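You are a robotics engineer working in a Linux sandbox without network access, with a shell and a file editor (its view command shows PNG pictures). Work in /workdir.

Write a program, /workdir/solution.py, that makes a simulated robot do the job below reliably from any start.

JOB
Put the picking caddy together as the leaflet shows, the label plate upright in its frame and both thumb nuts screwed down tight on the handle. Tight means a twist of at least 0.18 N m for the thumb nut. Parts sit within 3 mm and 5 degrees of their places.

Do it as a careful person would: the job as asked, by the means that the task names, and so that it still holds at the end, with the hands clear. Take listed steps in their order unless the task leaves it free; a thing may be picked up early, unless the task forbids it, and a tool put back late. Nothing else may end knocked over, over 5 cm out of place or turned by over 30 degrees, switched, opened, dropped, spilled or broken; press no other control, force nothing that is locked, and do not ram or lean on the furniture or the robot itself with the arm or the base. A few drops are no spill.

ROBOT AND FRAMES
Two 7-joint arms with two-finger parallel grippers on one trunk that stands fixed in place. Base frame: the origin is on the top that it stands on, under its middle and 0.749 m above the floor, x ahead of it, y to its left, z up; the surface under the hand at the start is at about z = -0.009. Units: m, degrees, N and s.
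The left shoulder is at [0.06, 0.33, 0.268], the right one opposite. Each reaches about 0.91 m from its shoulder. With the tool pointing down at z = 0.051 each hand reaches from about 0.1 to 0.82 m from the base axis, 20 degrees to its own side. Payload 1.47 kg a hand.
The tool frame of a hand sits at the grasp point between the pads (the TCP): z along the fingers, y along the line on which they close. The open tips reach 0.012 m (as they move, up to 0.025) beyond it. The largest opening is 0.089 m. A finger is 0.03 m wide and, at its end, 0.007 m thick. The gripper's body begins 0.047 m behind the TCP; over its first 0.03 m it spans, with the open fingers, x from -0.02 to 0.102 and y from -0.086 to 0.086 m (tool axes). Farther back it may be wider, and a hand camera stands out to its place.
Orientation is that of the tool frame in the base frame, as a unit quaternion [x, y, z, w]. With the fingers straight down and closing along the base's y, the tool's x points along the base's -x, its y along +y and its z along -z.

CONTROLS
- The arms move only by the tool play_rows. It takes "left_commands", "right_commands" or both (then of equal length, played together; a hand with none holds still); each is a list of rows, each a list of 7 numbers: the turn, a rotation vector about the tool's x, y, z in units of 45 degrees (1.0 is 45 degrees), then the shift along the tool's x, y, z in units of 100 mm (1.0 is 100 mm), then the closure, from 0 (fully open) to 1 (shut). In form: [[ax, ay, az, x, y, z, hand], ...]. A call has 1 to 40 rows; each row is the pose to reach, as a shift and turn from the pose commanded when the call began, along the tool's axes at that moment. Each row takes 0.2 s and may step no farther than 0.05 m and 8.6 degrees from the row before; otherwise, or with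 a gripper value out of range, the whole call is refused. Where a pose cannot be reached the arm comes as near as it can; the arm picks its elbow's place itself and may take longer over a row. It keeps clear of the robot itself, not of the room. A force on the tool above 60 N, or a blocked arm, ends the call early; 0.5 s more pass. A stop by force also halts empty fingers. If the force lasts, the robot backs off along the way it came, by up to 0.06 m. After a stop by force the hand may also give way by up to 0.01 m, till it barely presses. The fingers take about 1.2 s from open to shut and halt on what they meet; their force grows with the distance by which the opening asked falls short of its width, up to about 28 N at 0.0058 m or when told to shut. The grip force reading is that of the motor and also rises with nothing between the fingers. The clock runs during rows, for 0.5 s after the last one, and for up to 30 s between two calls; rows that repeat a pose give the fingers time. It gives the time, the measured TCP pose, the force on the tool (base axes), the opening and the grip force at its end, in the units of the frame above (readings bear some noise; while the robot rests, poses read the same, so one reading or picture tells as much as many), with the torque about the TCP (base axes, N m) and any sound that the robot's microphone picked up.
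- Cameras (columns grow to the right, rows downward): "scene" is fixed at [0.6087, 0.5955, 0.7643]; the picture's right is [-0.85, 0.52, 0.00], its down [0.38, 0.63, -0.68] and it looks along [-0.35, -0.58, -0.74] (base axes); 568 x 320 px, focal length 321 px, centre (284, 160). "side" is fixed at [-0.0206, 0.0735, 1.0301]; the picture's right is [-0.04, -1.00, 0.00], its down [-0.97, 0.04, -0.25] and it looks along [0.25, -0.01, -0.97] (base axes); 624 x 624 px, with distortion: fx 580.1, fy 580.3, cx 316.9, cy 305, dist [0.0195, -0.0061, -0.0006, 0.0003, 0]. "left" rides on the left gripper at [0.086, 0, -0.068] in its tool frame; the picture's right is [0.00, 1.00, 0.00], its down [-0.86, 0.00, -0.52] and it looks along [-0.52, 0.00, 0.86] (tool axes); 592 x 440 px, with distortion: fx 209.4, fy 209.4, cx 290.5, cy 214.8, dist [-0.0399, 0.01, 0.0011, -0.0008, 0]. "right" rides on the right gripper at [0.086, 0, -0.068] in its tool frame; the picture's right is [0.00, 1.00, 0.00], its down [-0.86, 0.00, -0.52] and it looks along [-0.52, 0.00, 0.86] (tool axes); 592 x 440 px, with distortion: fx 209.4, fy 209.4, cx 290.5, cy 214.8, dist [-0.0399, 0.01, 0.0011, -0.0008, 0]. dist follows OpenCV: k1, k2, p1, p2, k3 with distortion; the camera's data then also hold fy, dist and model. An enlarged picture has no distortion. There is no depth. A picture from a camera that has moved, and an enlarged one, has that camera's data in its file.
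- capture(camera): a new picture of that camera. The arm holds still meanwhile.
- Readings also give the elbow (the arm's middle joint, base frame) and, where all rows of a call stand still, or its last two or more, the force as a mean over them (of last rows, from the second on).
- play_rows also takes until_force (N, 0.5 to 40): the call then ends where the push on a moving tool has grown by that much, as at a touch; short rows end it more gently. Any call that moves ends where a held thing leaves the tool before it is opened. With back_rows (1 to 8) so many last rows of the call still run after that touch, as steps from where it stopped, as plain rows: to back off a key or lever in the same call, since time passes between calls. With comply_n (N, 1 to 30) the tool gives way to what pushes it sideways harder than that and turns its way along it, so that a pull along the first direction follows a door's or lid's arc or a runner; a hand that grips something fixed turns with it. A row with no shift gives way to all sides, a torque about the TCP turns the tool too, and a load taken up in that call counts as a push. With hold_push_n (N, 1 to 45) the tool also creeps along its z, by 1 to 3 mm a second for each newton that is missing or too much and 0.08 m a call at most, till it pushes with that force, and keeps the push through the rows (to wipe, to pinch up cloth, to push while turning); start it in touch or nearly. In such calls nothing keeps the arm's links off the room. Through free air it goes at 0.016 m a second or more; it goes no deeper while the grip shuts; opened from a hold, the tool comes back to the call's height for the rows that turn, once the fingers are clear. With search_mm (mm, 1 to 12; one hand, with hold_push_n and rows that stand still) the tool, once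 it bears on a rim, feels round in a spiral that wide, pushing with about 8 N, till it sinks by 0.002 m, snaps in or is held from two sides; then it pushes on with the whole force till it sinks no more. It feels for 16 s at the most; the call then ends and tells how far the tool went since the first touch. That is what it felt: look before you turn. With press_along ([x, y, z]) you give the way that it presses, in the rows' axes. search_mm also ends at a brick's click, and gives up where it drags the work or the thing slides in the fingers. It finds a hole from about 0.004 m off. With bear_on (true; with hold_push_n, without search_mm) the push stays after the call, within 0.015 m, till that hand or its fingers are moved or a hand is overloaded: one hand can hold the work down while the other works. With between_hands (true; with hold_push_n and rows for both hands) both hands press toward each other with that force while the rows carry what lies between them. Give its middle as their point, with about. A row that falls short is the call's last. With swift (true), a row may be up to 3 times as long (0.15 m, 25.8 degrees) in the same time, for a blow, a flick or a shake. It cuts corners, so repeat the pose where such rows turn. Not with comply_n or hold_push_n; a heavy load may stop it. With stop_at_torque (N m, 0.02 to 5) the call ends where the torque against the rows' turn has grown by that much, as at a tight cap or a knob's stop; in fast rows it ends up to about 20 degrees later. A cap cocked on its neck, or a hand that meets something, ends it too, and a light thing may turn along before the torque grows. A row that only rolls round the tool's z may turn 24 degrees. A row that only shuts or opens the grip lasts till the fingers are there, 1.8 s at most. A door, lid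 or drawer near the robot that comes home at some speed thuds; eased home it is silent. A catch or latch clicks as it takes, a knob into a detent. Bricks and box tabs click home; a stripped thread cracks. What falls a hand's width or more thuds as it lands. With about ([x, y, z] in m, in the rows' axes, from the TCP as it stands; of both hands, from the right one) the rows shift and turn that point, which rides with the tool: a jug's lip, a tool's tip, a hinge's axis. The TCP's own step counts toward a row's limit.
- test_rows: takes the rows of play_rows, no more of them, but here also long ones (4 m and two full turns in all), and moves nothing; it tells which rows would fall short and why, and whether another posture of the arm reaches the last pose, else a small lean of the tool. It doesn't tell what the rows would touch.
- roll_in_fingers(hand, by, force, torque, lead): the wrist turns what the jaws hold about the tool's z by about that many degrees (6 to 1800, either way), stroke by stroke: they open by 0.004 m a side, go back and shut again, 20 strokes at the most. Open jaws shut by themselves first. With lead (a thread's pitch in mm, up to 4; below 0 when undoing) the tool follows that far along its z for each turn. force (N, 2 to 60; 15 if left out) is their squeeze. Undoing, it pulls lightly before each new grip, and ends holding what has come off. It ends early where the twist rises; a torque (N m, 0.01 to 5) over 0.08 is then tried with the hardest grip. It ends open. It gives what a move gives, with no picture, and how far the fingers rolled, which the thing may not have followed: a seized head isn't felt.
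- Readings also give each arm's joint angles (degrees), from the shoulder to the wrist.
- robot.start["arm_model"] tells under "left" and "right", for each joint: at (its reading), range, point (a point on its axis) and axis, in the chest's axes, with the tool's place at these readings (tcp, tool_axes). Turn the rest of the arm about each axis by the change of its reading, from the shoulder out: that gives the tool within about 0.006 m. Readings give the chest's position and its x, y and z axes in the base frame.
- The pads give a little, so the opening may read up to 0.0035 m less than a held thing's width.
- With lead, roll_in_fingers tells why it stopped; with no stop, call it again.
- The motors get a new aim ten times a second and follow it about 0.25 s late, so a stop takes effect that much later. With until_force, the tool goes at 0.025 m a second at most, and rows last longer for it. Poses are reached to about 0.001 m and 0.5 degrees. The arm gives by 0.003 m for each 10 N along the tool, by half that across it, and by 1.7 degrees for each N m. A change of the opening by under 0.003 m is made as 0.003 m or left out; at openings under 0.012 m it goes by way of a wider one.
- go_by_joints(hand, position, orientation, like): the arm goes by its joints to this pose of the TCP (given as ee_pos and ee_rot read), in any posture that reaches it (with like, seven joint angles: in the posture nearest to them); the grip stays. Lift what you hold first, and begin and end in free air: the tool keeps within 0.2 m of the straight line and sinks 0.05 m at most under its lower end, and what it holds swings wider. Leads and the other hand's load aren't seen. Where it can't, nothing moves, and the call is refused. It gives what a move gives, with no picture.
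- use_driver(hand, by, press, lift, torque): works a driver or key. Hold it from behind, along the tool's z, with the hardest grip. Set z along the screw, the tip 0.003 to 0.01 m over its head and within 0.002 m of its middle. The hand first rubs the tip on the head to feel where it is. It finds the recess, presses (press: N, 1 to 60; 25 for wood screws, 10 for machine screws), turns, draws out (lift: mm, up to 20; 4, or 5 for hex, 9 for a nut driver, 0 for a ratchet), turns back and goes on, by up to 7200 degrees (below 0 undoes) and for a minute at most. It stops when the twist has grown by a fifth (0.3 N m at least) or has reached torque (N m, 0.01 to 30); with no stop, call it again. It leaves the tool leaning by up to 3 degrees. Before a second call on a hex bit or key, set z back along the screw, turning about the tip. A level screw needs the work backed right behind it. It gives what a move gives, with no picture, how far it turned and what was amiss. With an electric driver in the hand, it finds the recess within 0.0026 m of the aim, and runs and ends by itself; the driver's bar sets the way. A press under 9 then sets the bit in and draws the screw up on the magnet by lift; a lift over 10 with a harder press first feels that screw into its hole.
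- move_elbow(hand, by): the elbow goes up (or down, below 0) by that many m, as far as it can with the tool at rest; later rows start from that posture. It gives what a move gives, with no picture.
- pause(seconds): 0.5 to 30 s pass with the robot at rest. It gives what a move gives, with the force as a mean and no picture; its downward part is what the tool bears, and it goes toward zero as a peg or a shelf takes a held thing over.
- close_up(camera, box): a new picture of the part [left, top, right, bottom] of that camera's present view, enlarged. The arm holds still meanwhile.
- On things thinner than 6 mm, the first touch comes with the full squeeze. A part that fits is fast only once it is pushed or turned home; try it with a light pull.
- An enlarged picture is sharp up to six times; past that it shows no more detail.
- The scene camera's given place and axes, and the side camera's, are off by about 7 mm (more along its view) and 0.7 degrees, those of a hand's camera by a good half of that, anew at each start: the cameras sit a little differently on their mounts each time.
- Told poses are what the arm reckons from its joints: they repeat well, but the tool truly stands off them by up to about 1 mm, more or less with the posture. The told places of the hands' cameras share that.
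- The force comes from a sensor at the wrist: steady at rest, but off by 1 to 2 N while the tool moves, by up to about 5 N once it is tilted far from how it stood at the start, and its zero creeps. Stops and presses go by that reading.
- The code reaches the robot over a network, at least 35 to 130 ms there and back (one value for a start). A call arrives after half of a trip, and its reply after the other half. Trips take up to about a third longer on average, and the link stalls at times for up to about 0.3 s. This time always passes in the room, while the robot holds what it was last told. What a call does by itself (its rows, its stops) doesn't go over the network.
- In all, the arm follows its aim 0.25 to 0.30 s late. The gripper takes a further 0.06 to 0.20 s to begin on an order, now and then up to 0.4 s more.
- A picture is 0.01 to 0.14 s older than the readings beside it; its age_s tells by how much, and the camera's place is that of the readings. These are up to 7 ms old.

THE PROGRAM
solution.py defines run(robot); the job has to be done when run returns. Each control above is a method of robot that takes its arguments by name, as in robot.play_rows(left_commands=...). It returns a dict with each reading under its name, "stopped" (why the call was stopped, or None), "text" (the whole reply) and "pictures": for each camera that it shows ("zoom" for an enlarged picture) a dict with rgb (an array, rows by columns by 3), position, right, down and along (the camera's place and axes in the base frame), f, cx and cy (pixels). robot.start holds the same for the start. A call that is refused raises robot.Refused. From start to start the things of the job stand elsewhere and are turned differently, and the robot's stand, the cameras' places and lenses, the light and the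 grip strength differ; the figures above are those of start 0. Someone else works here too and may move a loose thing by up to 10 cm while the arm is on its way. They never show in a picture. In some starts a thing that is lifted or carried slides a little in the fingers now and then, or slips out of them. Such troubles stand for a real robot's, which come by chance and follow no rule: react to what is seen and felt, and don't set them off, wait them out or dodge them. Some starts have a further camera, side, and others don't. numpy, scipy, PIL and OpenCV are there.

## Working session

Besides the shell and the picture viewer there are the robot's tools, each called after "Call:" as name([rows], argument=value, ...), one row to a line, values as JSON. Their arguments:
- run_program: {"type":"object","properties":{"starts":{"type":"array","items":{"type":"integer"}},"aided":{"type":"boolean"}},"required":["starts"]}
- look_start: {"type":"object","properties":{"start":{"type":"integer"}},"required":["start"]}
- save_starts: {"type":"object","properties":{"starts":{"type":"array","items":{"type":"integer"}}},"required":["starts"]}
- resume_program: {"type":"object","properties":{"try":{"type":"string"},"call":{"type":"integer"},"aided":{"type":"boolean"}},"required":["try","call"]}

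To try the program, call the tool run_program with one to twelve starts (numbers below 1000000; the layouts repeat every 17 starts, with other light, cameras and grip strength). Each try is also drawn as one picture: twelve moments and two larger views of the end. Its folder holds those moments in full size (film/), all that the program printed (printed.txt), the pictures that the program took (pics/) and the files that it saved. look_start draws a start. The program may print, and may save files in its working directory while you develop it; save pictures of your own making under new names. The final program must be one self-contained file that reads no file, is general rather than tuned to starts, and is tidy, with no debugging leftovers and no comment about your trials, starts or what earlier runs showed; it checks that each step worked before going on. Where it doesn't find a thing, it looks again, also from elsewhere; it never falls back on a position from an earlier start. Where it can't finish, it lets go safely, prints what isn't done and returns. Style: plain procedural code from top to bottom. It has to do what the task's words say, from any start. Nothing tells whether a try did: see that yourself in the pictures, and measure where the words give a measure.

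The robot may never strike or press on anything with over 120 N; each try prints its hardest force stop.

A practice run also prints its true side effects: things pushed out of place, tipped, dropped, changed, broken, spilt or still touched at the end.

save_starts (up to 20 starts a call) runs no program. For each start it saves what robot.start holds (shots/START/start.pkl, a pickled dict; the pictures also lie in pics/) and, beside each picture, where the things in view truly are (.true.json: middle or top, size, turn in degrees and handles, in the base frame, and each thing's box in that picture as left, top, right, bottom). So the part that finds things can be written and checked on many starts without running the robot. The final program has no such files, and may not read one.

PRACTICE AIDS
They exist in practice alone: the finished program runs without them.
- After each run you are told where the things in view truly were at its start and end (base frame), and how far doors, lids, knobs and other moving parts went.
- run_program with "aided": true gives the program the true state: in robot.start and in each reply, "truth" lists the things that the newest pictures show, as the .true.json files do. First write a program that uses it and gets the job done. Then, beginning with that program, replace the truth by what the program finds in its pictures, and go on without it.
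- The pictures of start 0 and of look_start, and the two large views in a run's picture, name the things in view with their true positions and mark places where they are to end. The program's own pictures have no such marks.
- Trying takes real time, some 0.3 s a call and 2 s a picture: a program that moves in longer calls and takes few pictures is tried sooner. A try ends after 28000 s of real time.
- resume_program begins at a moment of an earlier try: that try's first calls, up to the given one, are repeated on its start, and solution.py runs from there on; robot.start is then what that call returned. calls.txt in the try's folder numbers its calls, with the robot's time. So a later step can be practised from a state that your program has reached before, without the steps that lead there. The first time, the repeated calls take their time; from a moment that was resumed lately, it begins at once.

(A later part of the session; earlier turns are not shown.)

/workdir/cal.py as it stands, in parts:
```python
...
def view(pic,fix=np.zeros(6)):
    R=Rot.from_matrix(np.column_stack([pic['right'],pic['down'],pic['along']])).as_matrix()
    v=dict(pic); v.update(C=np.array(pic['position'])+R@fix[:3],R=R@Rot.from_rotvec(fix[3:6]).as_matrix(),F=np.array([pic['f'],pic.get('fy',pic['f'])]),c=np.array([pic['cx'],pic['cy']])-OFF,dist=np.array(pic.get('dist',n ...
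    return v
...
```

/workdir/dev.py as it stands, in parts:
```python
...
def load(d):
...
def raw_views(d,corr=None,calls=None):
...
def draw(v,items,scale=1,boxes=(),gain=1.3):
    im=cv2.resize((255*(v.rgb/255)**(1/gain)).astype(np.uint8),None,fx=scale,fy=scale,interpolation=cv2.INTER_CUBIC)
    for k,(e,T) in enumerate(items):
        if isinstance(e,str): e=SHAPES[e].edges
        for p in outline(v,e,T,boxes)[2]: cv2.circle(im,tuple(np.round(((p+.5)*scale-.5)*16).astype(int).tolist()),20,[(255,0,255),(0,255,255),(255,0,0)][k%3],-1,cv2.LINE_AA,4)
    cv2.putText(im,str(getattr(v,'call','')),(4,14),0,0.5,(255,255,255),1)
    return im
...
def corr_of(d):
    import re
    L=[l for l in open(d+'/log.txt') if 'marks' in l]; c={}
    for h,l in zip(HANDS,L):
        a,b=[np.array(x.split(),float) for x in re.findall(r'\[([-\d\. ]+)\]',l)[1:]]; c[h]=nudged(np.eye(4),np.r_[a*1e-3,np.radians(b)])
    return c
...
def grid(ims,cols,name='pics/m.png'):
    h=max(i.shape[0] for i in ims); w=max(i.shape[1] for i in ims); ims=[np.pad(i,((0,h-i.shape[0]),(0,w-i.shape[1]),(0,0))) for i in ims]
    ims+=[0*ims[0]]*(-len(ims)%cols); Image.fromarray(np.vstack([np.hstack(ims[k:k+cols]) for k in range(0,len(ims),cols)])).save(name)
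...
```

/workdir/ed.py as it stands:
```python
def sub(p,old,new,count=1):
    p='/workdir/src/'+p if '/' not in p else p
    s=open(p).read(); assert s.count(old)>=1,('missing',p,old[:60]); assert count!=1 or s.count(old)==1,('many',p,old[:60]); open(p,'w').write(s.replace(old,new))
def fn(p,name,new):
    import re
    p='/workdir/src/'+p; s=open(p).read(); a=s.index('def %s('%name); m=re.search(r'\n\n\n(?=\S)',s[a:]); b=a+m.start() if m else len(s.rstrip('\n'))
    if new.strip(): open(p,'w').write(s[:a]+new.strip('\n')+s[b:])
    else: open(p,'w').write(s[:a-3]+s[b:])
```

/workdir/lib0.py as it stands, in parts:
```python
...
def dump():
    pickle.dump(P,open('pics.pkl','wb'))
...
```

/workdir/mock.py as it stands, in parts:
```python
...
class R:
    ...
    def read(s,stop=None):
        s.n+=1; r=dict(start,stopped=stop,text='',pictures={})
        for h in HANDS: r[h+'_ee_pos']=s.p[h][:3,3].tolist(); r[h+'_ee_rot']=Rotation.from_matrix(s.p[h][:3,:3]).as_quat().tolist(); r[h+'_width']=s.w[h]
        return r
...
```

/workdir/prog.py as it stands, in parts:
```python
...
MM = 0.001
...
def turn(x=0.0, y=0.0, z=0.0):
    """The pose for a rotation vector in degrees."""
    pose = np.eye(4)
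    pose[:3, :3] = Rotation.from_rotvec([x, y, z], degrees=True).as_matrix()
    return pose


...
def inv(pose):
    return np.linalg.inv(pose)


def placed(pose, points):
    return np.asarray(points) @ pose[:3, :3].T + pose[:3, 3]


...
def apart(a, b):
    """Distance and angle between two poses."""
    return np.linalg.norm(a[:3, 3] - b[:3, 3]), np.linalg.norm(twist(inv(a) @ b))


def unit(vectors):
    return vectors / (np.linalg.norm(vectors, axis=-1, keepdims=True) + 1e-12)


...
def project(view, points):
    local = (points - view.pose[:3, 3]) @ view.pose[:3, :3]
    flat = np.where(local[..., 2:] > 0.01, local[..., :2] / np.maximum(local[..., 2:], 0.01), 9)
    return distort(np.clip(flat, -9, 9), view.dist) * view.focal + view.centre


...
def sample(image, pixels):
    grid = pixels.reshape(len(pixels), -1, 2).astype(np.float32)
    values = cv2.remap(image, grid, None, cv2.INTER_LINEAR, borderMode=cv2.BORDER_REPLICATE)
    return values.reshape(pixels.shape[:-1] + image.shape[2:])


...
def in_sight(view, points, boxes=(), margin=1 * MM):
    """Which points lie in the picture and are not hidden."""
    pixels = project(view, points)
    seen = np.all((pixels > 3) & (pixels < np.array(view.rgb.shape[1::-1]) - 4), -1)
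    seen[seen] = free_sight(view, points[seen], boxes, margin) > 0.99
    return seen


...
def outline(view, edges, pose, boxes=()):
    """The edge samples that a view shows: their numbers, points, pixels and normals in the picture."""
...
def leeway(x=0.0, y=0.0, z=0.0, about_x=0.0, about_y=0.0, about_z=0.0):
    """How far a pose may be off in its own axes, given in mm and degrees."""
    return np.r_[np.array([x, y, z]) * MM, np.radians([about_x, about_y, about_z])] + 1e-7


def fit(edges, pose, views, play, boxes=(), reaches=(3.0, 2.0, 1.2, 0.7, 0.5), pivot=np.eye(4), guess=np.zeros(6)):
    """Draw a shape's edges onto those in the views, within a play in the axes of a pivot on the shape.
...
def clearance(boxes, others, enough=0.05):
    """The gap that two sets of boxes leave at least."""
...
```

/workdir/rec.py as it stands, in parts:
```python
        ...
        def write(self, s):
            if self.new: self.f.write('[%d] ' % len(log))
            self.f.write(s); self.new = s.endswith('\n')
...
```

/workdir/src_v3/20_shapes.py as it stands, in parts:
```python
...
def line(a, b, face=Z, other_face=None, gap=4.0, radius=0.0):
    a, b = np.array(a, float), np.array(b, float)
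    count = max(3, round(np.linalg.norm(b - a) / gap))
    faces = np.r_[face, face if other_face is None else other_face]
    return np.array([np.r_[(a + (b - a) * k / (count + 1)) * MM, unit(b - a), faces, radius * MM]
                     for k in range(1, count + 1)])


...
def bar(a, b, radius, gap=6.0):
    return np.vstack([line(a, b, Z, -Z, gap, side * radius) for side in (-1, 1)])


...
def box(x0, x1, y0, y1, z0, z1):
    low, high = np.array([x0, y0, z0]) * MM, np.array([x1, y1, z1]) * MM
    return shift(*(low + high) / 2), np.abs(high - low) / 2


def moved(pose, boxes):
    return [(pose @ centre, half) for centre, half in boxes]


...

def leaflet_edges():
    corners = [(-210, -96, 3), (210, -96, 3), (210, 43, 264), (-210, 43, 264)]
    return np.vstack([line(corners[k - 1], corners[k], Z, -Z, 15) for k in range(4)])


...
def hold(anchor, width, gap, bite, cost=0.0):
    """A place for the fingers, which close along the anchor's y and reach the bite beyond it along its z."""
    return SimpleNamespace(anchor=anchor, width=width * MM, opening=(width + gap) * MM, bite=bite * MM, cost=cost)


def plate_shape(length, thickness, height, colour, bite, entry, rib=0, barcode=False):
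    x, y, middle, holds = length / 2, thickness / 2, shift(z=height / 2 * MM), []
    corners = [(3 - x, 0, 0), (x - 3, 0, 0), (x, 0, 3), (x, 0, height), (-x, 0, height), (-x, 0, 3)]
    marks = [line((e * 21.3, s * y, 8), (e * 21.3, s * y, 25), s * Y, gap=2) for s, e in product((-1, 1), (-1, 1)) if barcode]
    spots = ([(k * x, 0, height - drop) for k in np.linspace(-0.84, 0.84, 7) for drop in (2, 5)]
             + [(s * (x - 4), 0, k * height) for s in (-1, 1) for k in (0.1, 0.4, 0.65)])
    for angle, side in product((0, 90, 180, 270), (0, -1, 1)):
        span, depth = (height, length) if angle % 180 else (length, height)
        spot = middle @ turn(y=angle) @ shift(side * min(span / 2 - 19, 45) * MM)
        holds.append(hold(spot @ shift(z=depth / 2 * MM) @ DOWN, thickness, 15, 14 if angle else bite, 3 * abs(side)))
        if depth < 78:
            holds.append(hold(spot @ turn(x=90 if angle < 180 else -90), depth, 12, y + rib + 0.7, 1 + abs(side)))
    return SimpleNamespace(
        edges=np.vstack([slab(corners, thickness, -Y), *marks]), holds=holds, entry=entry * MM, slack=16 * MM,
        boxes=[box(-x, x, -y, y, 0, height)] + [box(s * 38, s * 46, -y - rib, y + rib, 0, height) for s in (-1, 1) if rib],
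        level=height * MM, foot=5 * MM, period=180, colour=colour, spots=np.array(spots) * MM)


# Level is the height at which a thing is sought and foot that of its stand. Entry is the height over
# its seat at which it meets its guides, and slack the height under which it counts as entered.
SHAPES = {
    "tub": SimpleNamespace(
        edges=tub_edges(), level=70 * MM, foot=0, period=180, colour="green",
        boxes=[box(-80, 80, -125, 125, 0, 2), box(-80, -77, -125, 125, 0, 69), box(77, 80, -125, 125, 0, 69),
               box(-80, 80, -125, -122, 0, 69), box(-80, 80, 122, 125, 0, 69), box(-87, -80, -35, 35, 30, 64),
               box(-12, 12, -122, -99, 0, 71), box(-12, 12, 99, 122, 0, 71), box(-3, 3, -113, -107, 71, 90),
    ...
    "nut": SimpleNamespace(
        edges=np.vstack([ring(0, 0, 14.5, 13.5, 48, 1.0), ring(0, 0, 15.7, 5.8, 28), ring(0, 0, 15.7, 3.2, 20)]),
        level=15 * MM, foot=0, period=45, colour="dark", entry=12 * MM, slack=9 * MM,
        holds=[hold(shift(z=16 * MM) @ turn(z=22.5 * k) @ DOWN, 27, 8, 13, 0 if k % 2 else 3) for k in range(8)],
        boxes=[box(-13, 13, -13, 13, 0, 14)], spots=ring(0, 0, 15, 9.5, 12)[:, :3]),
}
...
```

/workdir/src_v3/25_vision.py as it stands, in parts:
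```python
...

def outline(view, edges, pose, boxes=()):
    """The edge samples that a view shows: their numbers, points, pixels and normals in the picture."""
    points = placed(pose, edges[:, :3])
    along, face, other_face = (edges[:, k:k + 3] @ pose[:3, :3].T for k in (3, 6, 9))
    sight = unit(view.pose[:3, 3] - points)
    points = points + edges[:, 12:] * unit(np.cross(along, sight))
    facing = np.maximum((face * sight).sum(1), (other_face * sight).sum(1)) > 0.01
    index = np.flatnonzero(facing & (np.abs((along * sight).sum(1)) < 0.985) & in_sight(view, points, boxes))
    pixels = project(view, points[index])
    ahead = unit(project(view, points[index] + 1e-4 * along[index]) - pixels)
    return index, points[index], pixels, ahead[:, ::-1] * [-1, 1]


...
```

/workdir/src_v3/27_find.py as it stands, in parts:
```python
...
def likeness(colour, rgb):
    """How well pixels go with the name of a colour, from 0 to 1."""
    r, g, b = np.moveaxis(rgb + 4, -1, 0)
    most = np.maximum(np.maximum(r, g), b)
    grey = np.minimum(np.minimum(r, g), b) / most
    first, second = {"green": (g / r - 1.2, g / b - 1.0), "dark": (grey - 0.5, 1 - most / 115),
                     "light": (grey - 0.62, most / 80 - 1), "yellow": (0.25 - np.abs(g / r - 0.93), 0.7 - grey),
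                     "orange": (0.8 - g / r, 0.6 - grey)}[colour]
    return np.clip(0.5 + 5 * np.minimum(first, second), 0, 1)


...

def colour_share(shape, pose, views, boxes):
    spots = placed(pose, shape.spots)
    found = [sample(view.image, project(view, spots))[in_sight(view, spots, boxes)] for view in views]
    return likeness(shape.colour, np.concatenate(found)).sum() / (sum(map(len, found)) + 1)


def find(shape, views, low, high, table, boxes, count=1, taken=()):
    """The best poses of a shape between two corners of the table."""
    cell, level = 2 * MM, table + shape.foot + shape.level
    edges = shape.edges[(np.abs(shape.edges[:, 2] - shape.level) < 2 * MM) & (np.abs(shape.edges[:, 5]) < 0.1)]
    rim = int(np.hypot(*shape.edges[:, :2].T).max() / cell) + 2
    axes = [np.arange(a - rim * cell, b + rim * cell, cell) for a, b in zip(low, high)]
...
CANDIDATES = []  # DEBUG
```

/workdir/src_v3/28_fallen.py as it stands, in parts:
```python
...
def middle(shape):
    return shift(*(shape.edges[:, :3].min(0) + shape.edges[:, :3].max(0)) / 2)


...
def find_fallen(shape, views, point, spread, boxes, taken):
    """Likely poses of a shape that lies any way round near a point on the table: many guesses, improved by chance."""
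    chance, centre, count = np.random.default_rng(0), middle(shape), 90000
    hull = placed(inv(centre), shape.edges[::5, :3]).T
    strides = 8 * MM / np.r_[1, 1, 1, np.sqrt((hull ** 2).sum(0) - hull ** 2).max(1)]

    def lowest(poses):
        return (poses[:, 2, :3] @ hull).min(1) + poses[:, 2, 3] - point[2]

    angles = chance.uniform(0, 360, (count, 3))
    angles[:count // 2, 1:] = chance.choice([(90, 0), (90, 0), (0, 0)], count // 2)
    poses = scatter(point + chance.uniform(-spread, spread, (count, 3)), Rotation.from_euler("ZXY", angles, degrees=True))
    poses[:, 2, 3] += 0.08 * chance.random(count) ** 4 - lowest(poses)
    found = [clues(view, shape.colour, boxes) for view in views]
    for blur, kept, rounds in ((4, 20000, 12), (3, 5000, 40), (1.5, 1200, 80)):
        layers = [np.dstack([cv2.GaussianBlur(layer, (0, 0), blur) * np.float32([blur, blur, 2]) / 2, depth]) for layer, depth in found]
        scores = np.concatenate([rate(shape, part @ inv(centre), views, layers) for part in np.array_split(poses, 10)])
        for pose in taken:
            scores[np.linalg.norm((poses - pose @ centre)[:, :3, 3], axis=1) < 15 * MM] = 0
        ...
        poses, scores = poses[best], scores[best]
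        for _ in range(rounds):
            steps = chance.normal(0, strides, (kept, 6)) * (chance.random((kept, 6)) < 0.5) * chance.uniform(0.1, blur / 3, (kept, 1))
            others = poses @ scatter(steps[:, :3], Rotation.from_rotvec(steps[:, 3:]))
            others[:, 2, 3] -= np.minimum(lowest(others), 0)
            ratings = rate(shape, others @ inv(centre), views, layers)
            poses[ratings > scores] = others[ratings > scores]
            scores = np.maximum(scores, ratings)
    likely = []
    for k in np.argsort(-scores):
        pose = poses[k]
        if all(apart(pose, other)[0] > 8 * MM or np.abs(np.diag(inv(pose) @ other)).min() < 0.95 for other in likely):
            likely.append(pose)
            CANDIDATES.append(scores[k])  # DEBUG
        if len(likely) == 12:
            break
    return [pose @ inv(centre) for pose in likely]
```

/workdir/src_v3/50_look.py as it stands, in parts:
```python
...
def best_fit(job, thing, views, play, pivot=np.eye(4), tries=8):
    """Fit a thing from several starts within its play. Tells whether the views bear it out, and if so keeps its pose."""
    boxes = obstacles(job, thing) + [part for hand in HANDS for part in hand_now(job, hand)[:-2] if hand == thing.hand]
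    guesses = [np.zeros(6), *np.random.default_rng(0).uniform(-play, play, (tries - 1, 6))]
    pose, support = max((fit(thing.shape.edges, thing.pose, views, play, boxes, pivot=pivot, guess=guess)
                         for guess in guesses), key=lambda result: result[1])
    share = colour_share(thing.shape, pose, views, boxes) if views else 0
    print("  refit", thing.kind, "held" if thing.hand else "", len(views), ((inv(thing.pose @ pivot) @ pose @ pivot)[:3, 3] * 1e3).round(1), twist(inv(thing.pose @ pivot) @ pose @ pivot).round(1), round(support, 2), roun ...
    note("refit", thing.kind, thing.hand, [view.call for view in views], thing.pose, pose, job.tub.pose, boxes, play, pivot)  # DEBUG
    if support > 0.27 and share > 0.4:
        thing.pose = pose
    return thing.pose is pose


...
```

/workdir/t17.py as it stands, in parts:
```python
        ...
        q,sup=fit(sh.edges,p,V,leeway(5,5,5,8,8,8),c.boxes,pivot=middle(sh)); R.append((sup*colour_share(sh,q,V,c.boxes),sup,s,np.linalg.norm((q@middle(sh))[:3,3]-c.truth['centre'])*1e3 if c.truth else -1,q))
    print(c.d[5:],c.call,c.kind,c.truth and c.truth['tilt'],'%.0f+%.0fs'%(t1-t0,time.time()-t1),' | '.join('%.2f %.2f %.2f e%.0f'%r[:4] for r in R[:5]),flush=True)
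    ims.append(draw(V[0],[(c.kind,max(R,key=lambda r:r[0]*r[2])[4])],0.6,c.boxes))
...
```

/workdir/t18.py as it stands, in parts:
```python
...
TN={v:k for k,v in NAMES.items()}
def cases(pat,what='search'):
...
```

```bash
cd /workdir && cat > e1.py <<'E'
from ed import *
fn('20_shapes.py','ring','''
def ring(x, y, z, radius, count=16, lobes=0.0, face=Z):
    """A level circle on a face. With lobes it is a knob's rim, which also shows from the side."""
    angle = np.arange(count) * 2 * np.pi / count + np.array([[0], [1e-3]])
    reach = radius + lobes * np.cos(8 * angle)
    here, ahead = np.stack([x + reach * np.cos(angle), y + reach * np.sin(angle), z + 0 * angle], -1)
    along, faces = unit(ahead - here), np.tile(face, (count, 1))
    return np.c_[here * MM, along, faces, unit(faces + 1.5 * lobes * np.cross(along, Z)), np.zeros(count)]
''')
sub('20_shapes.py','''        edges=np.vstack([ring(0, 0, 14.5, 13.5, 48, 1.0), ring(0, 0, 15.7, 5.8, 28), ring(0, 0, 15.7, 3.2, 20)]),
        level=15 * MM,''','''        edges=nut_edges(), level=15 * MM,''')
sub('20_shapes.py','def leaflet_edges','''def nut_edges():
    return np.vstack([ring(0, 0, 14.5, 13.5, 48, 1), ring(0, 0, 15.7, 5.8, 28), ring(0, 0, 15.7, 3.2, 20),
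                      ring(0, 0, 4, 13.5, 48, 1, -Z), ring(0, 0, 0, 7.7, 20, 0, -Z), ring(0, 0, 0, 4.3, 20, 0, -Z),
                      bar((0, 0, 4), (0, 0, 14), 14, 2), bar((0, 0, 0), (0, 0, 4), 7.7)])


def leaflet_edges''')
sub('20_shapes.py','''boxes=[box(-13, 13, -13, 13, 0, 14)], spots=ring(0, 0, 15, 9.5, 12)[:, :3]),''','''boxes=[box(-13, 13, -13, 13, 0, 14)], spots=ring(0, 0, 13, 9.5, 12)[:, :3], blanks=ring(0, 0, 16, 4.5, 8)[:, :3]),''')
sub('20_shapes.py','''period=180, colour=colour, spots=np.array(spots) * MM)''','''period=180, colour=colour, spots=np.array(spots) * MM,
        blanks=line((-20, 0, 21), (20, 0, 21))[:, :3] if barcode else [])''')
fn('27_find.py','colour_share','''
def colour_share(shape, pose, views, boxes):
    """How well the views show a shape's colour at its spots, and another colour at its blanks."""
    def share(points, boxes):
        points = placed(pose, points)
        found = np.concatenate([sample(view.image, project(view, points))[in_sight(view, points, boxes)] for view in views])
        return likeness(shape.colour, found).sum() / (len(found) + 1)

    blanks = getattr(shape, "blanks", [])
    return share(shape.spots, boxes) * (min(1.5 - 1.5 * share(blanks, boxes + moved(pose, shape.boxes)), 1) if len(blanks) else 1)
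''')
sub('28_fallen.py','''    likely = []
    for k in np.argsort(-scores):
        pose = poses[k]
        if all(apart(pose, other)[0] > 8 * MM or np.abs(np.diag(inv(pose) @ other)).min() < 0.95 for other in likely):
            likely.append(pose)
            CANDIDATES.append(scores[k])  # DEBUG
        if len(likely) == 12:
            break
    return [pose @ inv(centre) for pose in likely]''','''    likely = []
    while scores.any() and len(likely) < 12:
        pose = poses[np.argmax(scores)]
        top = scores.max()  # DEBUG
        alike = np.abs((poses * pose)[:, :3, :3].sum(1)).min(1) > 0.95
        scores[alike & (np.linalg.norm((poses - pose)[:, :3, 3], axis=1) < 8 * MM)] = 0
        pose = pose @ inv(centre)
        if clearance(moved(pose, shape.boxes), boxes) > -6 * MM:
            likely.append(pose)
            CANDIDATES.append(top)  # DEBUG
    return likely''')
sub('28_fallen.py','chance.choice([(90, 0), (90, 0), (0, 0)], count // 2)','chance.choice([(90, 0), (90, 0), (0, 0), (180, 0)], count // 2)')
E
python3 e1.py; cat > t21.py <<'E'
from t18 import *
def lost_truth(c):
    _,log=load(c.d); sh=SHAPES[c.kind]
    tr={tuple(t['centre']):t for k in c.C for t in log[k-1][2].get('truth') or [] if t['name']==TN[c.kind]}
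    tr=[t for t in tr.values() if all(np.linalg.norm(t['centre']-(p@middle(sh))[:3,3])>0.012 for p in c.taken) and np.abs(t['centre']-c.point)[:2].max()<0.19]
    return tr
if __name__=='__main__':
  out=[]; part=int(sys.argv[1]); seen=set()
  for i,c in enumerate(cases('017*')):
    tr=lost_truth(c); key=(c.d,c.kind,tuple(tuple(np.round(t['centre'],2)) for t in tr),bool(tr) or i%3)
    if key in seen: continue
    seen.add(key)
    if len(seen)%2!=part: continue
    V=raw_views(c.d,corr_of(c.d),c.C); sh=SHAPES[c.kind]; prog.CANDIDATES.clear()
    L=find_fallen(sh,V,c.point,0.18,c.boxes,c.taken); R=[]
    for p,s in zip(L,list(prog.CANDIDATES)):
        q,sup=fit(sh.edges,p,V,leeway(5,5,5,8,8,8),c.boxes,pivot=middle(sh))
        R.append(SimpleNamespace(rate=s,sup=sup,share=colour_share(sh,q,V,c.boxes),vis=sum(len(outline(v,sh.edges,q,c.boxes)[0]) for v in V)/len(V)/len(sh.edges),gap=clearance(moved(q,sh.boxes),c.boxes),pose=q,first=p,
           err=min([np.linalg.norm((q@middle(sh))[:3,3]-t['centre'])*1e3 for t in tr]+[999])))
    c.R=R; c.tr=tr; out.append(c)
  pickle.dump(out,open('f%d.pkl'%part,'wb'))
E
export OMP_NUM_THREADS=1; (python3 t21.py 0 > a.txt 2>&1 &) ; sleep 5; time python3 t21.py 1; sleep 20; cat a.txt
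```

```text
real	5m3.091s
user	4m39.328s
sys	0m20.351s
```

```bash
cd /workdir && cat > t22.py <<'E'
from t18 import *
C=sorted(pickle.load(open('f0.pkl','rb'))+pickle.load(open('f1.pkl','rb')),key=lambda c:(c.kind,c.d,c.call))
f=lambda r:'%.2f s%.2f c%.2f v%.2f g%.0f'%(r.rate,r.sup,r.share,r.vis,r.gap*1e3) if r else '-'
M=lambda r:r.sup*r.share*min(r.vis/0.4,1)
import collections; neg=collections.defaultdict(list); pos=collections.defaultdict(list)
for c in C:
    good=max([r for r in c.R if r.err<8],key=M,default=None); bad=max([r for r in c.R if r.err>=8],key=M,default=None)
    if bad: neg[c.kind].append(M(bad))
    if good: pos[c.kind].append(M(good))
    if c.tr and (not good or bad and M(bad)>0.7*M(good) or c.kind=='nut') or bad and M(bad)>0.4:
        print(c.d[14:],c.call,c.kind[:4],[t['tilt'] for t in c.tr],f(good),good and round(np.degrees(np.arccos(good.pose[2,2]))),'|',f(bad),bad and (bad.pose@middle(SHAPES[c.kind]))[:3,3].round(2),bad and round(bad.err))
for k in neg: print(k,np.sort(pos[k]).round(2),np.sort(neg[k])[::-1][:12].round(2))
E
OMP_NUM_THREADS=1 python3 t22.py
```

```text
0 265 divi [81] 0.32 s0.76 c0.99 v0.66 g1 80 | 0.31 s0.42 c0.97 v0.43 g-6 [0.45 0.31 0.02] 129
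10 201 divi [] - None | 0.29 s0.58 c0.93 v0.58 g-4 [0.32 0.33 0.03] 999
10 262 divi [] - None | 0.35 s0.44 c0.98 v0.57 g-6 [0.33 0.2  0.01] 999
10 355 divi [] - None | 0.30 s0.56 c0.91 v0.43 g-4 [0.32 0.34 0.03] 999
15 438 divi [83] 0.38 s0.73 c0.94 v0.41 g-1 96 | 0.36 s0.72 c0.88 v0.28 g-5 [0.22 0.13 0.03] 127
15 504 divi [] - None | 0.35 s0.72 c0.97 v0.29 g-4 [0.22 0.14 0.03] 999
16 237 divi [90, 90] 0.35 s0.66 c0.76 v0.64 g2 90 | 0.36 s0.69 c0.98 v0.54 g-3 [0.33 0.38 0.03] 139
16 340 divi [90] - None | 0.35 s0.34 c0.91 v0.53 g5 [0.4  0.08 0.05] 261
2 224 divi [] - None | 0.37 s0.52 c0.97 v0.64 g1 [0.09 0.26 0.02] 999
18 1926 hand [95] 0.41 s0.70 c0.92 v0.63 g-0 95 | 0.40 s0.60 c0.83 v0.64 g-0 [ 0.23 -0.19  0.  ] 11
8 984 hand [95] 0.37 s0.38 c0.94 v0.77 g0 80 | 0.37 s0.34 c0.96 v0.71 g-7 [ 0.37 -0.15  0.01] 15
15 867 labe [] - None | 0.44 s0.70 c0.93 v0.64 g2 [ 0.41  0.21 -0.  ] 999
16 655 labe [90] 0.34 s0.47 c0.05 v0.64 g2 90 | 0.32 s0.33 c0.89 v0.71 g-2 [0.16 0.29 0.  ] 12
0 1214 nut [0] - None | 0.27 s0.39 c0.78 v0.44 g-7 [ 0.05 -0.04  0.01] 324
0 1443 nut [0] 0.37 s0.71 c0.91 v0.56 g2 1 | - None None
10 2302 nut [180] 0.35 s0.56 c0.95 v0.52 g3 178 | - None None
18 2057 nut [0] 0.42 s0.68 c0.96 v0.55 g3 0 | - None None
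18 2145 nut [0] 0.39 s0.66 c0.97 v0.54 g2 2 | - None None
18 2192 nut [90] 0.34 s0.55 c0.78 v0.62 g-3 89 | 0.32 s0.55 c0.81 v0.27 g-14 [-0.01 -0.05 -0.01] 120
2 1316 nut [180] 0.35 s0.55 c0.98 v0.52 g3 179 | 0.32 s0.35 c0.81 v0.14 g-14 [ 0.27  0.26 -0.  ] 334
2 1514 nut [180, 180] 0.36 s0.58 c0.98 v0.52 g1 177 | - None None
2 1589 nut [180] 0.30 s0.60 c0.97 v0.41 g2 178 | 0.29 s0.43 c0.95 v0.18 g9 [ 0.66 -0.44  0.02] 415
8 1145 nut [] - None | 0.36 s0.54 c0.90 v0.52 g4 [ 0.08 -0.19  0.01] 999
8 1187 nut [] - None | 0.40 s0.57 c0.97 v0.49 g4 [ 0.08 -0.19  0.01] 999
8 1221 nut [] - None | 0.33 s0.55 c0.91 v0.55 g2 [ 0.08 -0.19  0.01] 999
9 639 nut [0] 0.39 s0.62 c0.98 v0.54 g1 3 | - None None
9 920 nut [0] 0.38 s0.65 c0.97 v0.56 g2 0 | 0.39 s0.45 c0.96 v0.41 g-4 [ 0.02 -0.27  0.01] 96
15 105 part [22] 0.27 s0.71 c0.67 v0.72 g2 158 | 0.26 s0.55 c0.79 v0.69 g-3 [0.29 0.16 0.06] 12
divider [0.5  0.55 0.56 0.59 0.61 0.63 0.67 0.68 0.68 0.68 0.69 0.72 0.74 0.75 0.75 0.76 0.76 0.77 0.79 0.81 0.81] [0.68 0.54 0.51 0.51 0.5  0.45 0.44 0.4  0.39 0.39 0.39 0.38]
handle [0.36 0.54 0.54 0.55 0.61 0.64] [0.5  0.36 0.35 0.34 0.33 0.32]
label [0.02 0.48 0.48 0.59 0.68 0.69 0.7  0.71 0.75 0.8 ] [0.66 0.39 0.35 0.33 0.33 0.32 0.32 0.31 0.29 0.28 0.26 0.26]
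nut [0.43 0.53 0.54 0.56 0.58 0.61 0.63 0.64 0.64 0.65] [0.56 0.5  0.49 0.44 0.38 0.3  0.3  0.3  0.26 0.24 0.24 0.23]
partition [0.47 0.58 0.59] [0.44 0.38 0.36]
```

```bash
cd /workdir && cat > t19.py <<'E'
from t18 import *
C=pickle.load(open('f0.pkl','rb'))+pickle.load(open('f1.pkl','rb')); ims=[]
M=lambda r:r.sup*r.share*min(r.vis/0.4,1)
for c in C:
    if (c.d[14:],c.call) in [('0',1214),('8',1187),('9',920)]:
        V=raw_views(c.d,corr_of(c.d),c.C); bad=max([r for r in c.R if r.err>=8],key=M); print(c.d,c.tr and c.tr[0]['centre'],c.point,[t[:3,3] for t in c.taken])
        for v in V[:3:2]:
            im=draw(v,[(c.kind,bad.pose)],0.75,c.boxes)
            for t in c.tr: cv2.circle(im,tuple((project(v,np.array(t['centre']))*0.75).astype(int).tolist()),16,(0,255,0),1)
            ims.append(im)
grid(ims[::2]+ims[1::2],3)
E
OMP_NUM_THREADS=1 python3 t19.py
```

```text
runs/017_start8 [] [ 0.15  -0.25  -0.001] [array([ 0.1281, -0.211 , -0.001 ])]
runs/017_start0 [0.28, -0.272, -0.001] [ 0.28   -0.2059 -0.009 ] [array([ 0.5158, -0.1492, -0.009 ])]
runs/017_start9 [0.118, -0.266, 0.004] [ 0.118  -0.2652 -0.0028] []
```

View /workdir/pics/m.png

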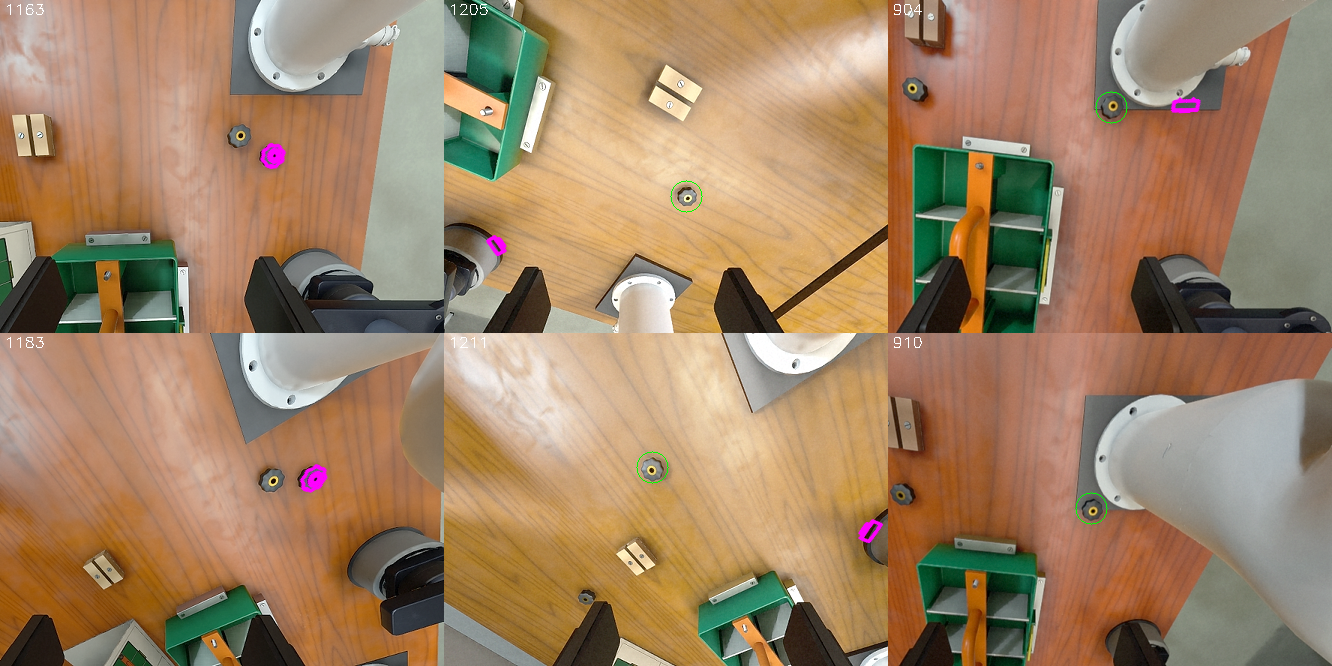

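```bash
cd /workdir && cat runs/01[467]*/log.txt | grep " refit " | awk '{k=$3; if($4=="held")k=k"H"; printf "%s %.2f %s %s\n", k, $(NF-1)*($NF+0.3), $(NF-1), $NF}' | sort -k1,1 -k2,2n | awk '{n[$1]++; if($2>0.1 && m[$1]++<6) s[$1]=s[$1]" "$3"/"$4} END{for(k in s) print k,n[k],s[k]}' | sort; cat t14.py
```

```text
divider 345  0.49/0.02 0.52/0.0 0.71/0.0 0.47/0.34 0.25/0.93 0.33/0.67
dividerH 173  0.28/0.45 0.39/0.55 0.39/0.57 0.49/0.4 0.37/0.64 0.51/0.4
handle 57  0.37/0.8 0.39/0.96 0.57/0.6 0.42/0.93 0.44/0.92 0.44/0.93
handleH 31  0.36/0.76 0.34/0.85 0.33/0.92 0.38/0.96 0.41/0.93 0.42/0.93
label 57  0.29/0.76 0.29/0.97 0.29/0.97 0.32/0.89 0.5/0.62 0.43/0.93
labelH 35  0.37/0.76 0.4/0.75 0.44/0.86 0.49/0.82 0.53/0.73 0.48/0.88
nut 105  0.18/0.82 0.18/0.9 0.18/0.91 0.19/0.92 0.19/0.92 0.22/0.92
nutH 28  0.67/0.92 0.67/0.92 0.68/0.92 0.68/0.92 0.7/0.92 0.71/0.92
partition 68  0.51/0.93 0.58/0.86 0.84/0.5 0.61/0.93 0.61/0.96 0.65/0.89
partitionH 34  0.37/0.89 0.37/0.89 0.39/0.86 0.46/0.94 0.51/0.85 0.5/0.94
tub 265  0.25/0.9 0.28/0.93 0.32/0.93 0.33/0.95 0.33/0.96 0.35/0.89
from dev import *
import prog as P, io, contextlib
def surveyviews(d):
    L=[int(l.split(']')[0][1:]) for l in open(d+'/log.txt') if 'marks' in l]
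    return raw_views(d,corr_of(d),range(1,L[1]+1))
if __name__=='__main__':
  ds=sorted(glob.glob('runs/011_*')+glob.glob('runs/014_*'))[int(sys.argv[1])::2]
  for d in ds:
    s=int(d.split('start')[1]); T=truth(s); V=surveyviews(d)
    job=SimpleNamespace(table=-5*MM,fixtures=list(STAND),things=[]); t0=time.time()
    with contextlib.redirect_stdout(io.StringIO()): find_things(job,V)
    out=[]
    for t in job.things:
        if t.lost: out.append(t.kind[:3]+' LOST'); continue
        if t.kind not in T or t.kind=='leaflet': continue
        g=min(T[t.kind],key=lambda g:apart(g,t.pose)[0]); e=(inv(g)@t.pose)
        out.append(t.kind[:1]+','.join('%d'%round(x) for x in e[:3,3]*1e3))
    print(d[5:],len(V),round(time.time()-t0),' '.join(out),flush=True)
```

```bash
cd /workdir && python3 - <<'E'
from ed import *
sub('27_find.py','"dark": (grey - 0.5, 1 - most / 115)','"dark": (grey - 0.5 - most / 800, 1 - most / 165)')
sub('50_look.py','if support > 0.27 and share > 0.4:','if support > 0.25 and support * share > 0.15:')
sub('/workdir/t14.py',"ds=sorted(glob.glob('runs/011_*')+glob.glob('runs/014_*'))","ds=sorted(glob.glob('runs/011_*')+glob.glob('runs/014_*')+glob.glob('runs/016_start[12]?'))")
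sub('/workdir/t14.py',"""        out.append(t.kind[:1]""","""        if np.abs(e[:3,3]).max()>.0045 or t.kind=='nut': out.append(t.kind[:1]""")
sub('/workdir/t14.py',"t0=time.time()\n","t0=time.time(); P.CANDIDATES.clear()\n")
sub('/workdir/t14.py',"' '.join(out),flush","' '.join(out),'N',' '.join('%.2f/%.2f'%c[2:] for c in sorted(P.CANDIDATES[-5:],key=lambda c:-c[2]*c[3])[:3]),'L','%.2f/%.2f'%max(P.CANDIDATES[15:19],key=lambda c:c[2]*c[3])[2:],flush")
E
export OMP_NUM_THREADS=1; (python3 t14.py 0 > a.txt 2>&1 &) ; sleep 5; python3 t14.py 1; sleep 30; cat a.txt
```

```text
011_start1 18 18 n0,0,1 n0,1,0 N 0.67/0.92 0.65/0.92 0.32/0.12 L 0.53/0.86
011_start12 18 18 l-10,-1,-5 n0,0,1 n0,0,1 N 0.60/0.88 0.66/0.71 0.32/0.35 L 0.39/0.72
011_start2 18 18 n0,1,2 n-1,-1,2 N 0.60/0.90 0.57/0.87 0.23/0.07 L 0.39/0.99
011_start4 18 18 lab LOST n0,0,1 n0,1,1 N 0.59/0.84 0.61/0.80 0.34/0.10 L 0.43/0.17
011_start6 18 18 n-1,0,0 n0,0,0 N 0.56/0.96 0.54/0.93 0.25/0.49 L 0.49/0.58
011_start9 18 17 n1,0,1 n0,1,1 N 0.63/0.81 0.45/0.86 0.26/0.19 L 0.44/0.55
014_start13 18 18 t-1,1,-5 n-1,1,-1 n1,0,-1 N 0.57/0.85 0.53/0.90 0.25/0.10 L 0.44/0.92
014_start15 18 18 lab LOST n0,-1,-1 n1,1,-1 N 0.54/0.71 0.55/0.68 0.26/0.22 L 0.43/0.36
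014_start3 18 18 lab LOST n0,0,0 n0,0,0 N 0.55/0.95 0.57/0.86 0.25/0.45 L 0.29/0.20
014_start6 18 18 n-1,0,0 n0,1,0 N 0.55/0.97 0.53/0.92 0.25/0.35 L 0.48/0.67
014_start9 18 18 n1,0,2 n0,1,1 N 0.63/0.82 0.46/0.87 0.27/0.22 L 0.47/0.54
016_start14 18 18 n0,0,0 n1,0,0 N 0.59/0.86 0.53/0.66 0.22/0.51 L 0.40/0.97
016_start19 18 18 n0,0,1 n1,-1,1 N 0.66/0.87 0.63/0.76 0.32/0.13 L 0.53/0.98
016_start24 18 18 lab LOST n0,0,0 n0,1,0 N 0.64/0.95 0.63/0.95 0.22/0.13 L 0.52/0.50
011_start0 18 17 n-2,2,0 n0,3,-1 N 0.66/0.96 0.63/0.95 0.35/0.46 L 0.56/0.54
011_start11 18 17 n0,0,0 n0,-1,0 N 0.56/0.88 0.56/0.87 0.19/0.03 L 0.37/0.98
011_start15 18 18 lab LOST n1,1,-1 n0,-1,-1 N 0.57/0.68 0.55/0.70 0.28/0.22 L 0.44/0.33
011_start3 18 18 lab LOST n0,0,0 n1,0,0 N 0.56/0.96 0.57/0.86 0.30/0.03 L 0.33/0.17
011_start5 18 18 n0,0,0 n0,0,0 N 0.53/0.89 0.53/0.67 0.17/0.07 L 0.52/0.82
011_start7 18 17 lab LOST n-1,1,1 n0,-2,0 N 0.64/0.94 0.59/0.89 0.28/0.38 L 0.51/0.25
014_start0 18 17 n-2,2,1 n0,3,0 N 0.67/0.96 0.64/0.95 0.35/0.40 L 0.56/0.53
014_start14 18 18 n0,0,0 n1,0,0 N 0.58/0.83 0.54/0.65 0.23/0.43 L 0.43/0.98
014_start16 18 18 n-1,0,-1 n0,0,0 N 0.69/0.96 0.64/0.94 0.34/0.27 L 0.52/0.61
014_start5 18 18 n0,0,1 n0,0,1 N 0.57/0.93 0.56/0.68 0.17/0.15 L 0.54/0.84
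014_start8 18 18 n0,0,0 n1,0,0 N 0.66/0.94 0.63/0.94 0.39/0.94 L 0.55/0.86
016_start13 18 18 t0,1,-5 n0,1,-2 n1,0,0 N 0.56/0.84 0.51/0.89 0.17/0.09 L 0.43/0.98
016_start18 18 18 n-1,-1,1 n-1,0,1 N 0.60/0.94 0.59/0.80 0.33/0.10 L 0.50/0.96
016_start21 18 18 n0,0,0 n-1,0,1 N 0.67/0.96 0.65/0.93 0.21/0.06 L 0.51/0.69
```

```bash
cd /workdir && python3 - <<'E'
from ed import *
sub('20_shapes.py','blanks=ring(0, 0, 16, 4.5, 8)[:, :3])','blanks=ring(0, 0, 16, 4.5, 8))')
sub('20_shapes.py','blanks=line((-20, 0, 21), (20, 0, 21))[:, :3] if barcode else [])','blanks=line((-20, 0, 19), (20, 0, 19), Y, -Y) if barcode else [])')
fn('27_find.py','colour_share','''
def colour_share(shape, pose, views, boxes):
    """How well the views show a shape's colour at its spots and, where they face them, not at its blanks."""
    def colours(view, points):
        return sample(view.image, project(view, points))[in_sight(view, points, boxes)]

    spots = np.concatenate([colours(view, placed(pose, shape.spots)) for view in views])
    blanks = np.zeros((0, 3))
    for view in views if len(shape.blanks) else ():
        points = outline(view, shape.blanks, pose, boxes, facing=0.8)[1]
        blanks = np.vstack([blanks, colours(view, points)]) if len(points) else blanks
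    good, bad = (likeness(shape.colour, found).sum() / (len(found) + 1) for found in (spots, blanks))
    return good * min(1.5 * (1 - bad), 1)
''')
sub('25_vision.py','def outline(view, edges, pose, boxes=()):','def outline(view, edges, pose, boxes=(), facing=0.01):')
sub('25_vision.py','''    facing = np.maximum((face * sight).sum(1), (other_face * sight).sum(1)) > 0.01
    index = np.flatnonzero(facing & ''','''    in_front = np.maximum((face * sight).sum(1), (other_face * sight).sum(1)) > facing
    index = np.flatnonzero(in_front & ''')
s=open('src/20_shapes.py').read()
s=s.replace('''def plate_shape(''','''def make_shape(foot=0.0, period=180, blanks=(), **rest):
    """A thing looks the same after a turn by its period. It has its colour at the spots and another at the blanks.

    Level is the height at which it is sought, and foot that of its stand. Entry is the height over its
    seat at which it meets its guides, and slack the height under which it counts as entered."""
    return SimpleNamespace(foot=foot, period=period, blanks=blanks, **rest)


def plate_shape(''').replace('''    return SimpleNamespace(
        edges''','''    return make_shape(
        edges''').replace('": SimpleNamespace(','": make_shape(').replace(' foot=0, period=180,','').replace(' foot=0, period',' period').replace(' period=180, colour=colour',' colour=colour')
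s=s.replace('''# Level is the height at which a thing is sought and foot that of its stand. Entry is the height over
# its seat at which it meets its guides, and slack the height under which it counts as entered.
''','')
open('src/20_shapes.py','w').write(s)
sub('/workdir/t14.py'," or t.kind=='nut'","")
E
export OMP_NUM_THREADS=1; (python3 t14.py 0 > a.txt 2>&1 &) ; sleep 5; python3 t14.py 1 > b.txt; sleep 30; cat a.txt b.txt | sed 's/ 18 1. / /; s/N [^L]*//; s/_start/ /' | paste - - - -
```

```text
011 0  L 0.56/0.99	011 11  L 0.37/0.98	011 15  L 0.44/0.89	011 3  L 0.44/0.99
011 5  L 0.52/0.98	011 7  L 0.51/0.98	014 0  L 0.56/0.98	014 14  L 0.43/0.98
014 16  L 0.52/0.98	014 5  L 0.54/0.98	014 8  L 0.55/0.97	016 13 t0,1,-5 L 0.43/0.98
016 18  L 0.50/0.96	016 21  L 0.51/0.97	011 1  L 0.53/0.98	011 12  L 0.55/0.98
011 2  L 0.39/0.99	011 4  L 0.54/0.98	011 6  L 0.49/0.99	011 9  L 0.44/0.94
014 13 t-1,1,-5 L 0.44/0.98	014 15  L 0.43/0.90	014 3  L 0.42/0.99	014 6  L 0.48/0.99
014 9  L 0.47/0.94	016 14  L 0.40/0.97	016 19  L 0.53/0.98	016 24  L 0.52/0.98
```

```bash
cd /workdir && grep -h "spy in" runs/01[67]*/log.txt | grep -o "tilt [0-9]*" | sort | uniq -c | tr '\n' ' '; cat > t23.py <<'E'
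from t18 import *
seen=set()
for c in cases('017*','verify'):
    sh=SHAPES[c.kind]; ce=middle(sh); p=c.likely[0][1]; _,log=load(c.d); pc=(p@ce)[:3,3]
    tr=[t for k in c.C for t in log[k-1][2].get('truth') or [] if t['name']==TN[c.kind] and np.linalg.norm(t['centre']-pc)<.01]
    key=(c.d,c.kind,tuple(np.round(tr[0]['centre'],2)) if tr else None)
    if key in seen or clearance(moved(p,sh.boxes),c.boxes)<-.004: continue
    seen.add(key); V=raw_views(c.d,corr_of(c.d),c.C); out=[]
    for reaches in ((3,2,1.2,.7,.5),(4,3,2,1.2,1.0)):
        R=[]
        for a in (0,180,90,270):
            q,s=fit(sh.edges,p@ce@turn(y=a)@inv(ce),V,leeway(5,5,5,8,8,8),c.boxes,reaches,ce); R.append(s*colour_share(sh,q,V,c.boxes))
        out.append('%.2f %.2f %.2f'%(R[0],R[1],max(R[2:])))
    print(c.kind[:4],c.d[14:],c.call,tr[0]['tilt'] if tr else 'FALSE',' | '.join(out).replace('0.','.'))
E
OMP_NUM_THREADS=1 python3 t23.py | sort | paste - -
```

```text
    117 tilt 0       1 tilt 1       2 tilt 180       1 tilt 2 divi 0 174 90 .53 .51 .04 | .68 .65 .18	divi 0 277 81 .54 .49 .10 | .75 .68 .20
divi 10 213 0 .53 .46 .36 | .72 .61 .50	divi 10 343 90 .39 .35 .04 | .56 .51 .15
divi 10 406 FALSE .26 .20 .03 | .33 .25 .20	divi 10 581 90 .61 .57 .21 | .78 .72 .37
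divi 15 249 0 .45 .34 .26 | .62 .51 .38	divi 15 319 0 .43 .16 .19 | .54 .19 .27
divi 15 408 1 .47 .17 .23 | .60 .22 .24	divi 15 492 0 .14 .07 .22 | .19 .02 .56
divi 15 594 FALSE .29 .28 .11 | .37 .36 .18	divi 16 376 90 .53 .47 .24 | .58 .54 .36
divi 16 553 90 .59 .53 .08 | .80 .73 .20	divi 18 213 90 .46 .45 .05 | .57 .59 .24
divi 18 356 FALSE .01 .01 .01 | .02 .01 .02	divi 18 654 167 .43 .42 .24 | .61 .61 .36
divi 2 167 3 .59 .26 .24 | .71 .31 .41	divi 2 266 179 .52 .37 .31 | .58 .42 .36
divi 8 198 1 .47 .27 .21 | .64 .38 .26	divi 8 292 10 .57 .48 .30 | .73 .62 .38
divi 8 484 14 .49 .43 .31 | .68 .58 .50	divi 8 700 88 .59 .54 .12 | .77 .71 .22
divi 9 169 90 .60 .54 .03 | .70 .64 .18	divi 9 300 90 .50 .46 .02 | .68 .63 .10
divi 9 402 0 .44 .16 .19 | .59 .23 .26	hand 0 1150 0 .55 .08 .07 | .59 .09 .09
hand 10 2142 0 .61 .09 .07 | .67 .10 .08	hand 18 1938 95 .67 .05 .02 | .71 .06 .02
hand 2 1252 0 .52 .07 .04 | .56 .06 .05	hand 8 996 95 .55 .12 .04 | .62 .12 .05
hand 9 578 0 .51 .07 .08 | .58 .10 .10	labe 0 447 90 .42 .24 .06 | .63 .34 .14
labe 10 788 90 .50 .27 .05 | .66 .36 .09	labe 15 1050 FALSE .02 .02 .03 | .04 .03 .02
labe 15 815 116 .46 .10 .06 | .64 .15 .11	labe 15 855 90 .38 .09 .04 | .52 .13 .05
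labe 16 667 FALSE .02 .01 .23 | .02 .02 .04	labe 18 1201 63 .32 .19 .07 | .50 .28 .19
labe 18 815 4 .30 .13 .14 | .44 .19 .27	labe 18 955 FALSE .17 .12 .14 | .23 .18 .16
labe 2 1179 1 .53 .33 .28 | .67 .40 .37	labe 8 917 0 .62 .32 .28 | .72 .40 .36
labe 9 475 90 .62 .15 .03 | .74 .18 .08	nut 0 1244 FALSE .00 .00 .01 | .00 .00 .02
nut 0 1399 0 .52 .29 .09 | .69 .42 .13	nut 0 1485 0 .50 .27 .09 | .68 .42 .14
nut 10 2341 FALSE .28 .20 .06 | .33 .19 .08	nut 18 2069 0 .56 .28 .09 | .72 .42 .16
nut 18 2157 0 .57 .27 .09 | .72 .41 .13	nut 18 2209 FALSE .07 .05 .03 | .11 .08 .04
nut 2 1440 FALSE .09 .07 .05 | .12 .10 .08	nut 8 1209 FALSE .01 .00 .00 | .01 .00 .01
nut 9 819 FALSE .15 .03 .04 | .17 .06 .06	nut 9 955 0 .63 .27 .09 | .76 .40 .14
part 10 108 0 .59 .08 .05 | .61 .09 .06	part 15 117 22 .57 .36 .05 | .60 .38 .07
part 16 108 0 .65 .25 .05 | .68 .26 .07	
```

```bash
cd /workdir && grep "spy in.*tilt 180" runs/01[67]*/log.txt | cut -c1-60; cat > t23.py <<'E'
from t18 import *
seen=set()
for c in cases('017*','verify'):
    if c.kind not in('divider','partition'): continue
    sh=SHAPES[c.kind]; ce=middle(sh); p=c.likely[0][1]; _,log=load(c.d); pc=(p@ce)[:3,3]
    tr=[t for k in c.C for t in log[k-1][2].get('truth') or [] if t['name']==TN[c.kind] and np.linalg.norm(t['centre']-pc)<.005]
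    key=(c.d,c.kind,tuple(np.round(tr[0]['centre'],2)) if tr else None)
    if key in seen or not tr: continue
    seen.add(key); V=raw_views(c.d,corr_of(c.d),c.C); out=[]
    ch=sh.edges[np.abs(np.abs(sh.edges[:,3])-.707)<.01]
    for a in (0,180):
        q,s=fit(sh.edges,p@ce@turn(y=a)@inv(ce),V,leeway(5,5,5,8,8,8),c.boxes,(4,3,2,1.2,1),ce)
        F=[fit(sh.edges,q,[v],leeway(1,1,1),c.boxes,(1,.7,.4),ce) for v in V]
        out.append('%.2f %.2f %.2f'%(s,np.mean([f[1] for f in F]),np.mean([fit(ch,f[0],[v],leeway(),c.boxes,(.4,))[1] for f,v in zip(F,V)])))
    print(c.kind[:4],c.d[14:],c.call,tr[0]['tilt'],' | '.join(out).replace('0.','.'))
E
OMP_NUM_THREADS=1 python3 t23.py | sort | paste - -
```

```text
runs/017_start18/log.txt:[727]   spy in [-1.6  0.1  0.1] til
runs/017_start8/log.txt:[605]   spy in [ 3.5  0.1 -1.1] tilt
divi 0 174 90 .69 .70 .44 | .65 .65 .01	divi 0 277 81 .76 .80 .49 | .69 .72 .00
divi 10 213 0 .74 .79 .19 | .66 .66 .19	divi 10 343 90 .57 .62 .40 | .51 .56 .02
divi 10 581 90 .79 .71 .46 | .73 .64 .00	divi 15 249 0 .63 .74 .27 | .57 .58 .19
divi 15 319 0 .61 .71 .25 | .53 .55 .17	divi 15 408 1 .67 .72 .26 | .60 .56 .14
divi 15 450 0 .57 .65 .07 | .54 .51 .01	divi 15 516 0 .67 .69 .00 | .68 .65 .36
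divi 16 376 90 .77 .72 .52 | .71 .63 .18	divi 16 553 90 .81 .70 .51 | .74 .64 .01
divi 18 213 90 .59 .50 .04 | .65 .55 .35	divi 18 654 167 .61 .68 .19 | .63 .71 .57
divi 2 167 3 .76 .77 .24 | .67 .62 .19	divi 2 266 179 .61 .65 .16 | .61 .66 .51
divi 8 198 1 .66 .77 .31 | .60 .59 .18	divi 8 292 10 .74 .72 .27 | .63 .65 .30
divi 8 420 13 .73 .65 .20 | .58 .57 .24	divi 8 700 88 .78 .74 .46 | .72 .68 .02
divi 9 169 90 .71 .64 .43 | .64 .57 .03	divi 9 300 90 .69 .63 .39 | .63 .59 .00
divi 9 402 0 .67 .70 .32 | .56 .54 .15	part 10 108 0 .87 .86 .52 | .81 .80 .09
part 15 117 22 .80 .78 .48 | .75 .73 .14	part 16 108 0 .86 .85 .54 | .81 .80 .10
```

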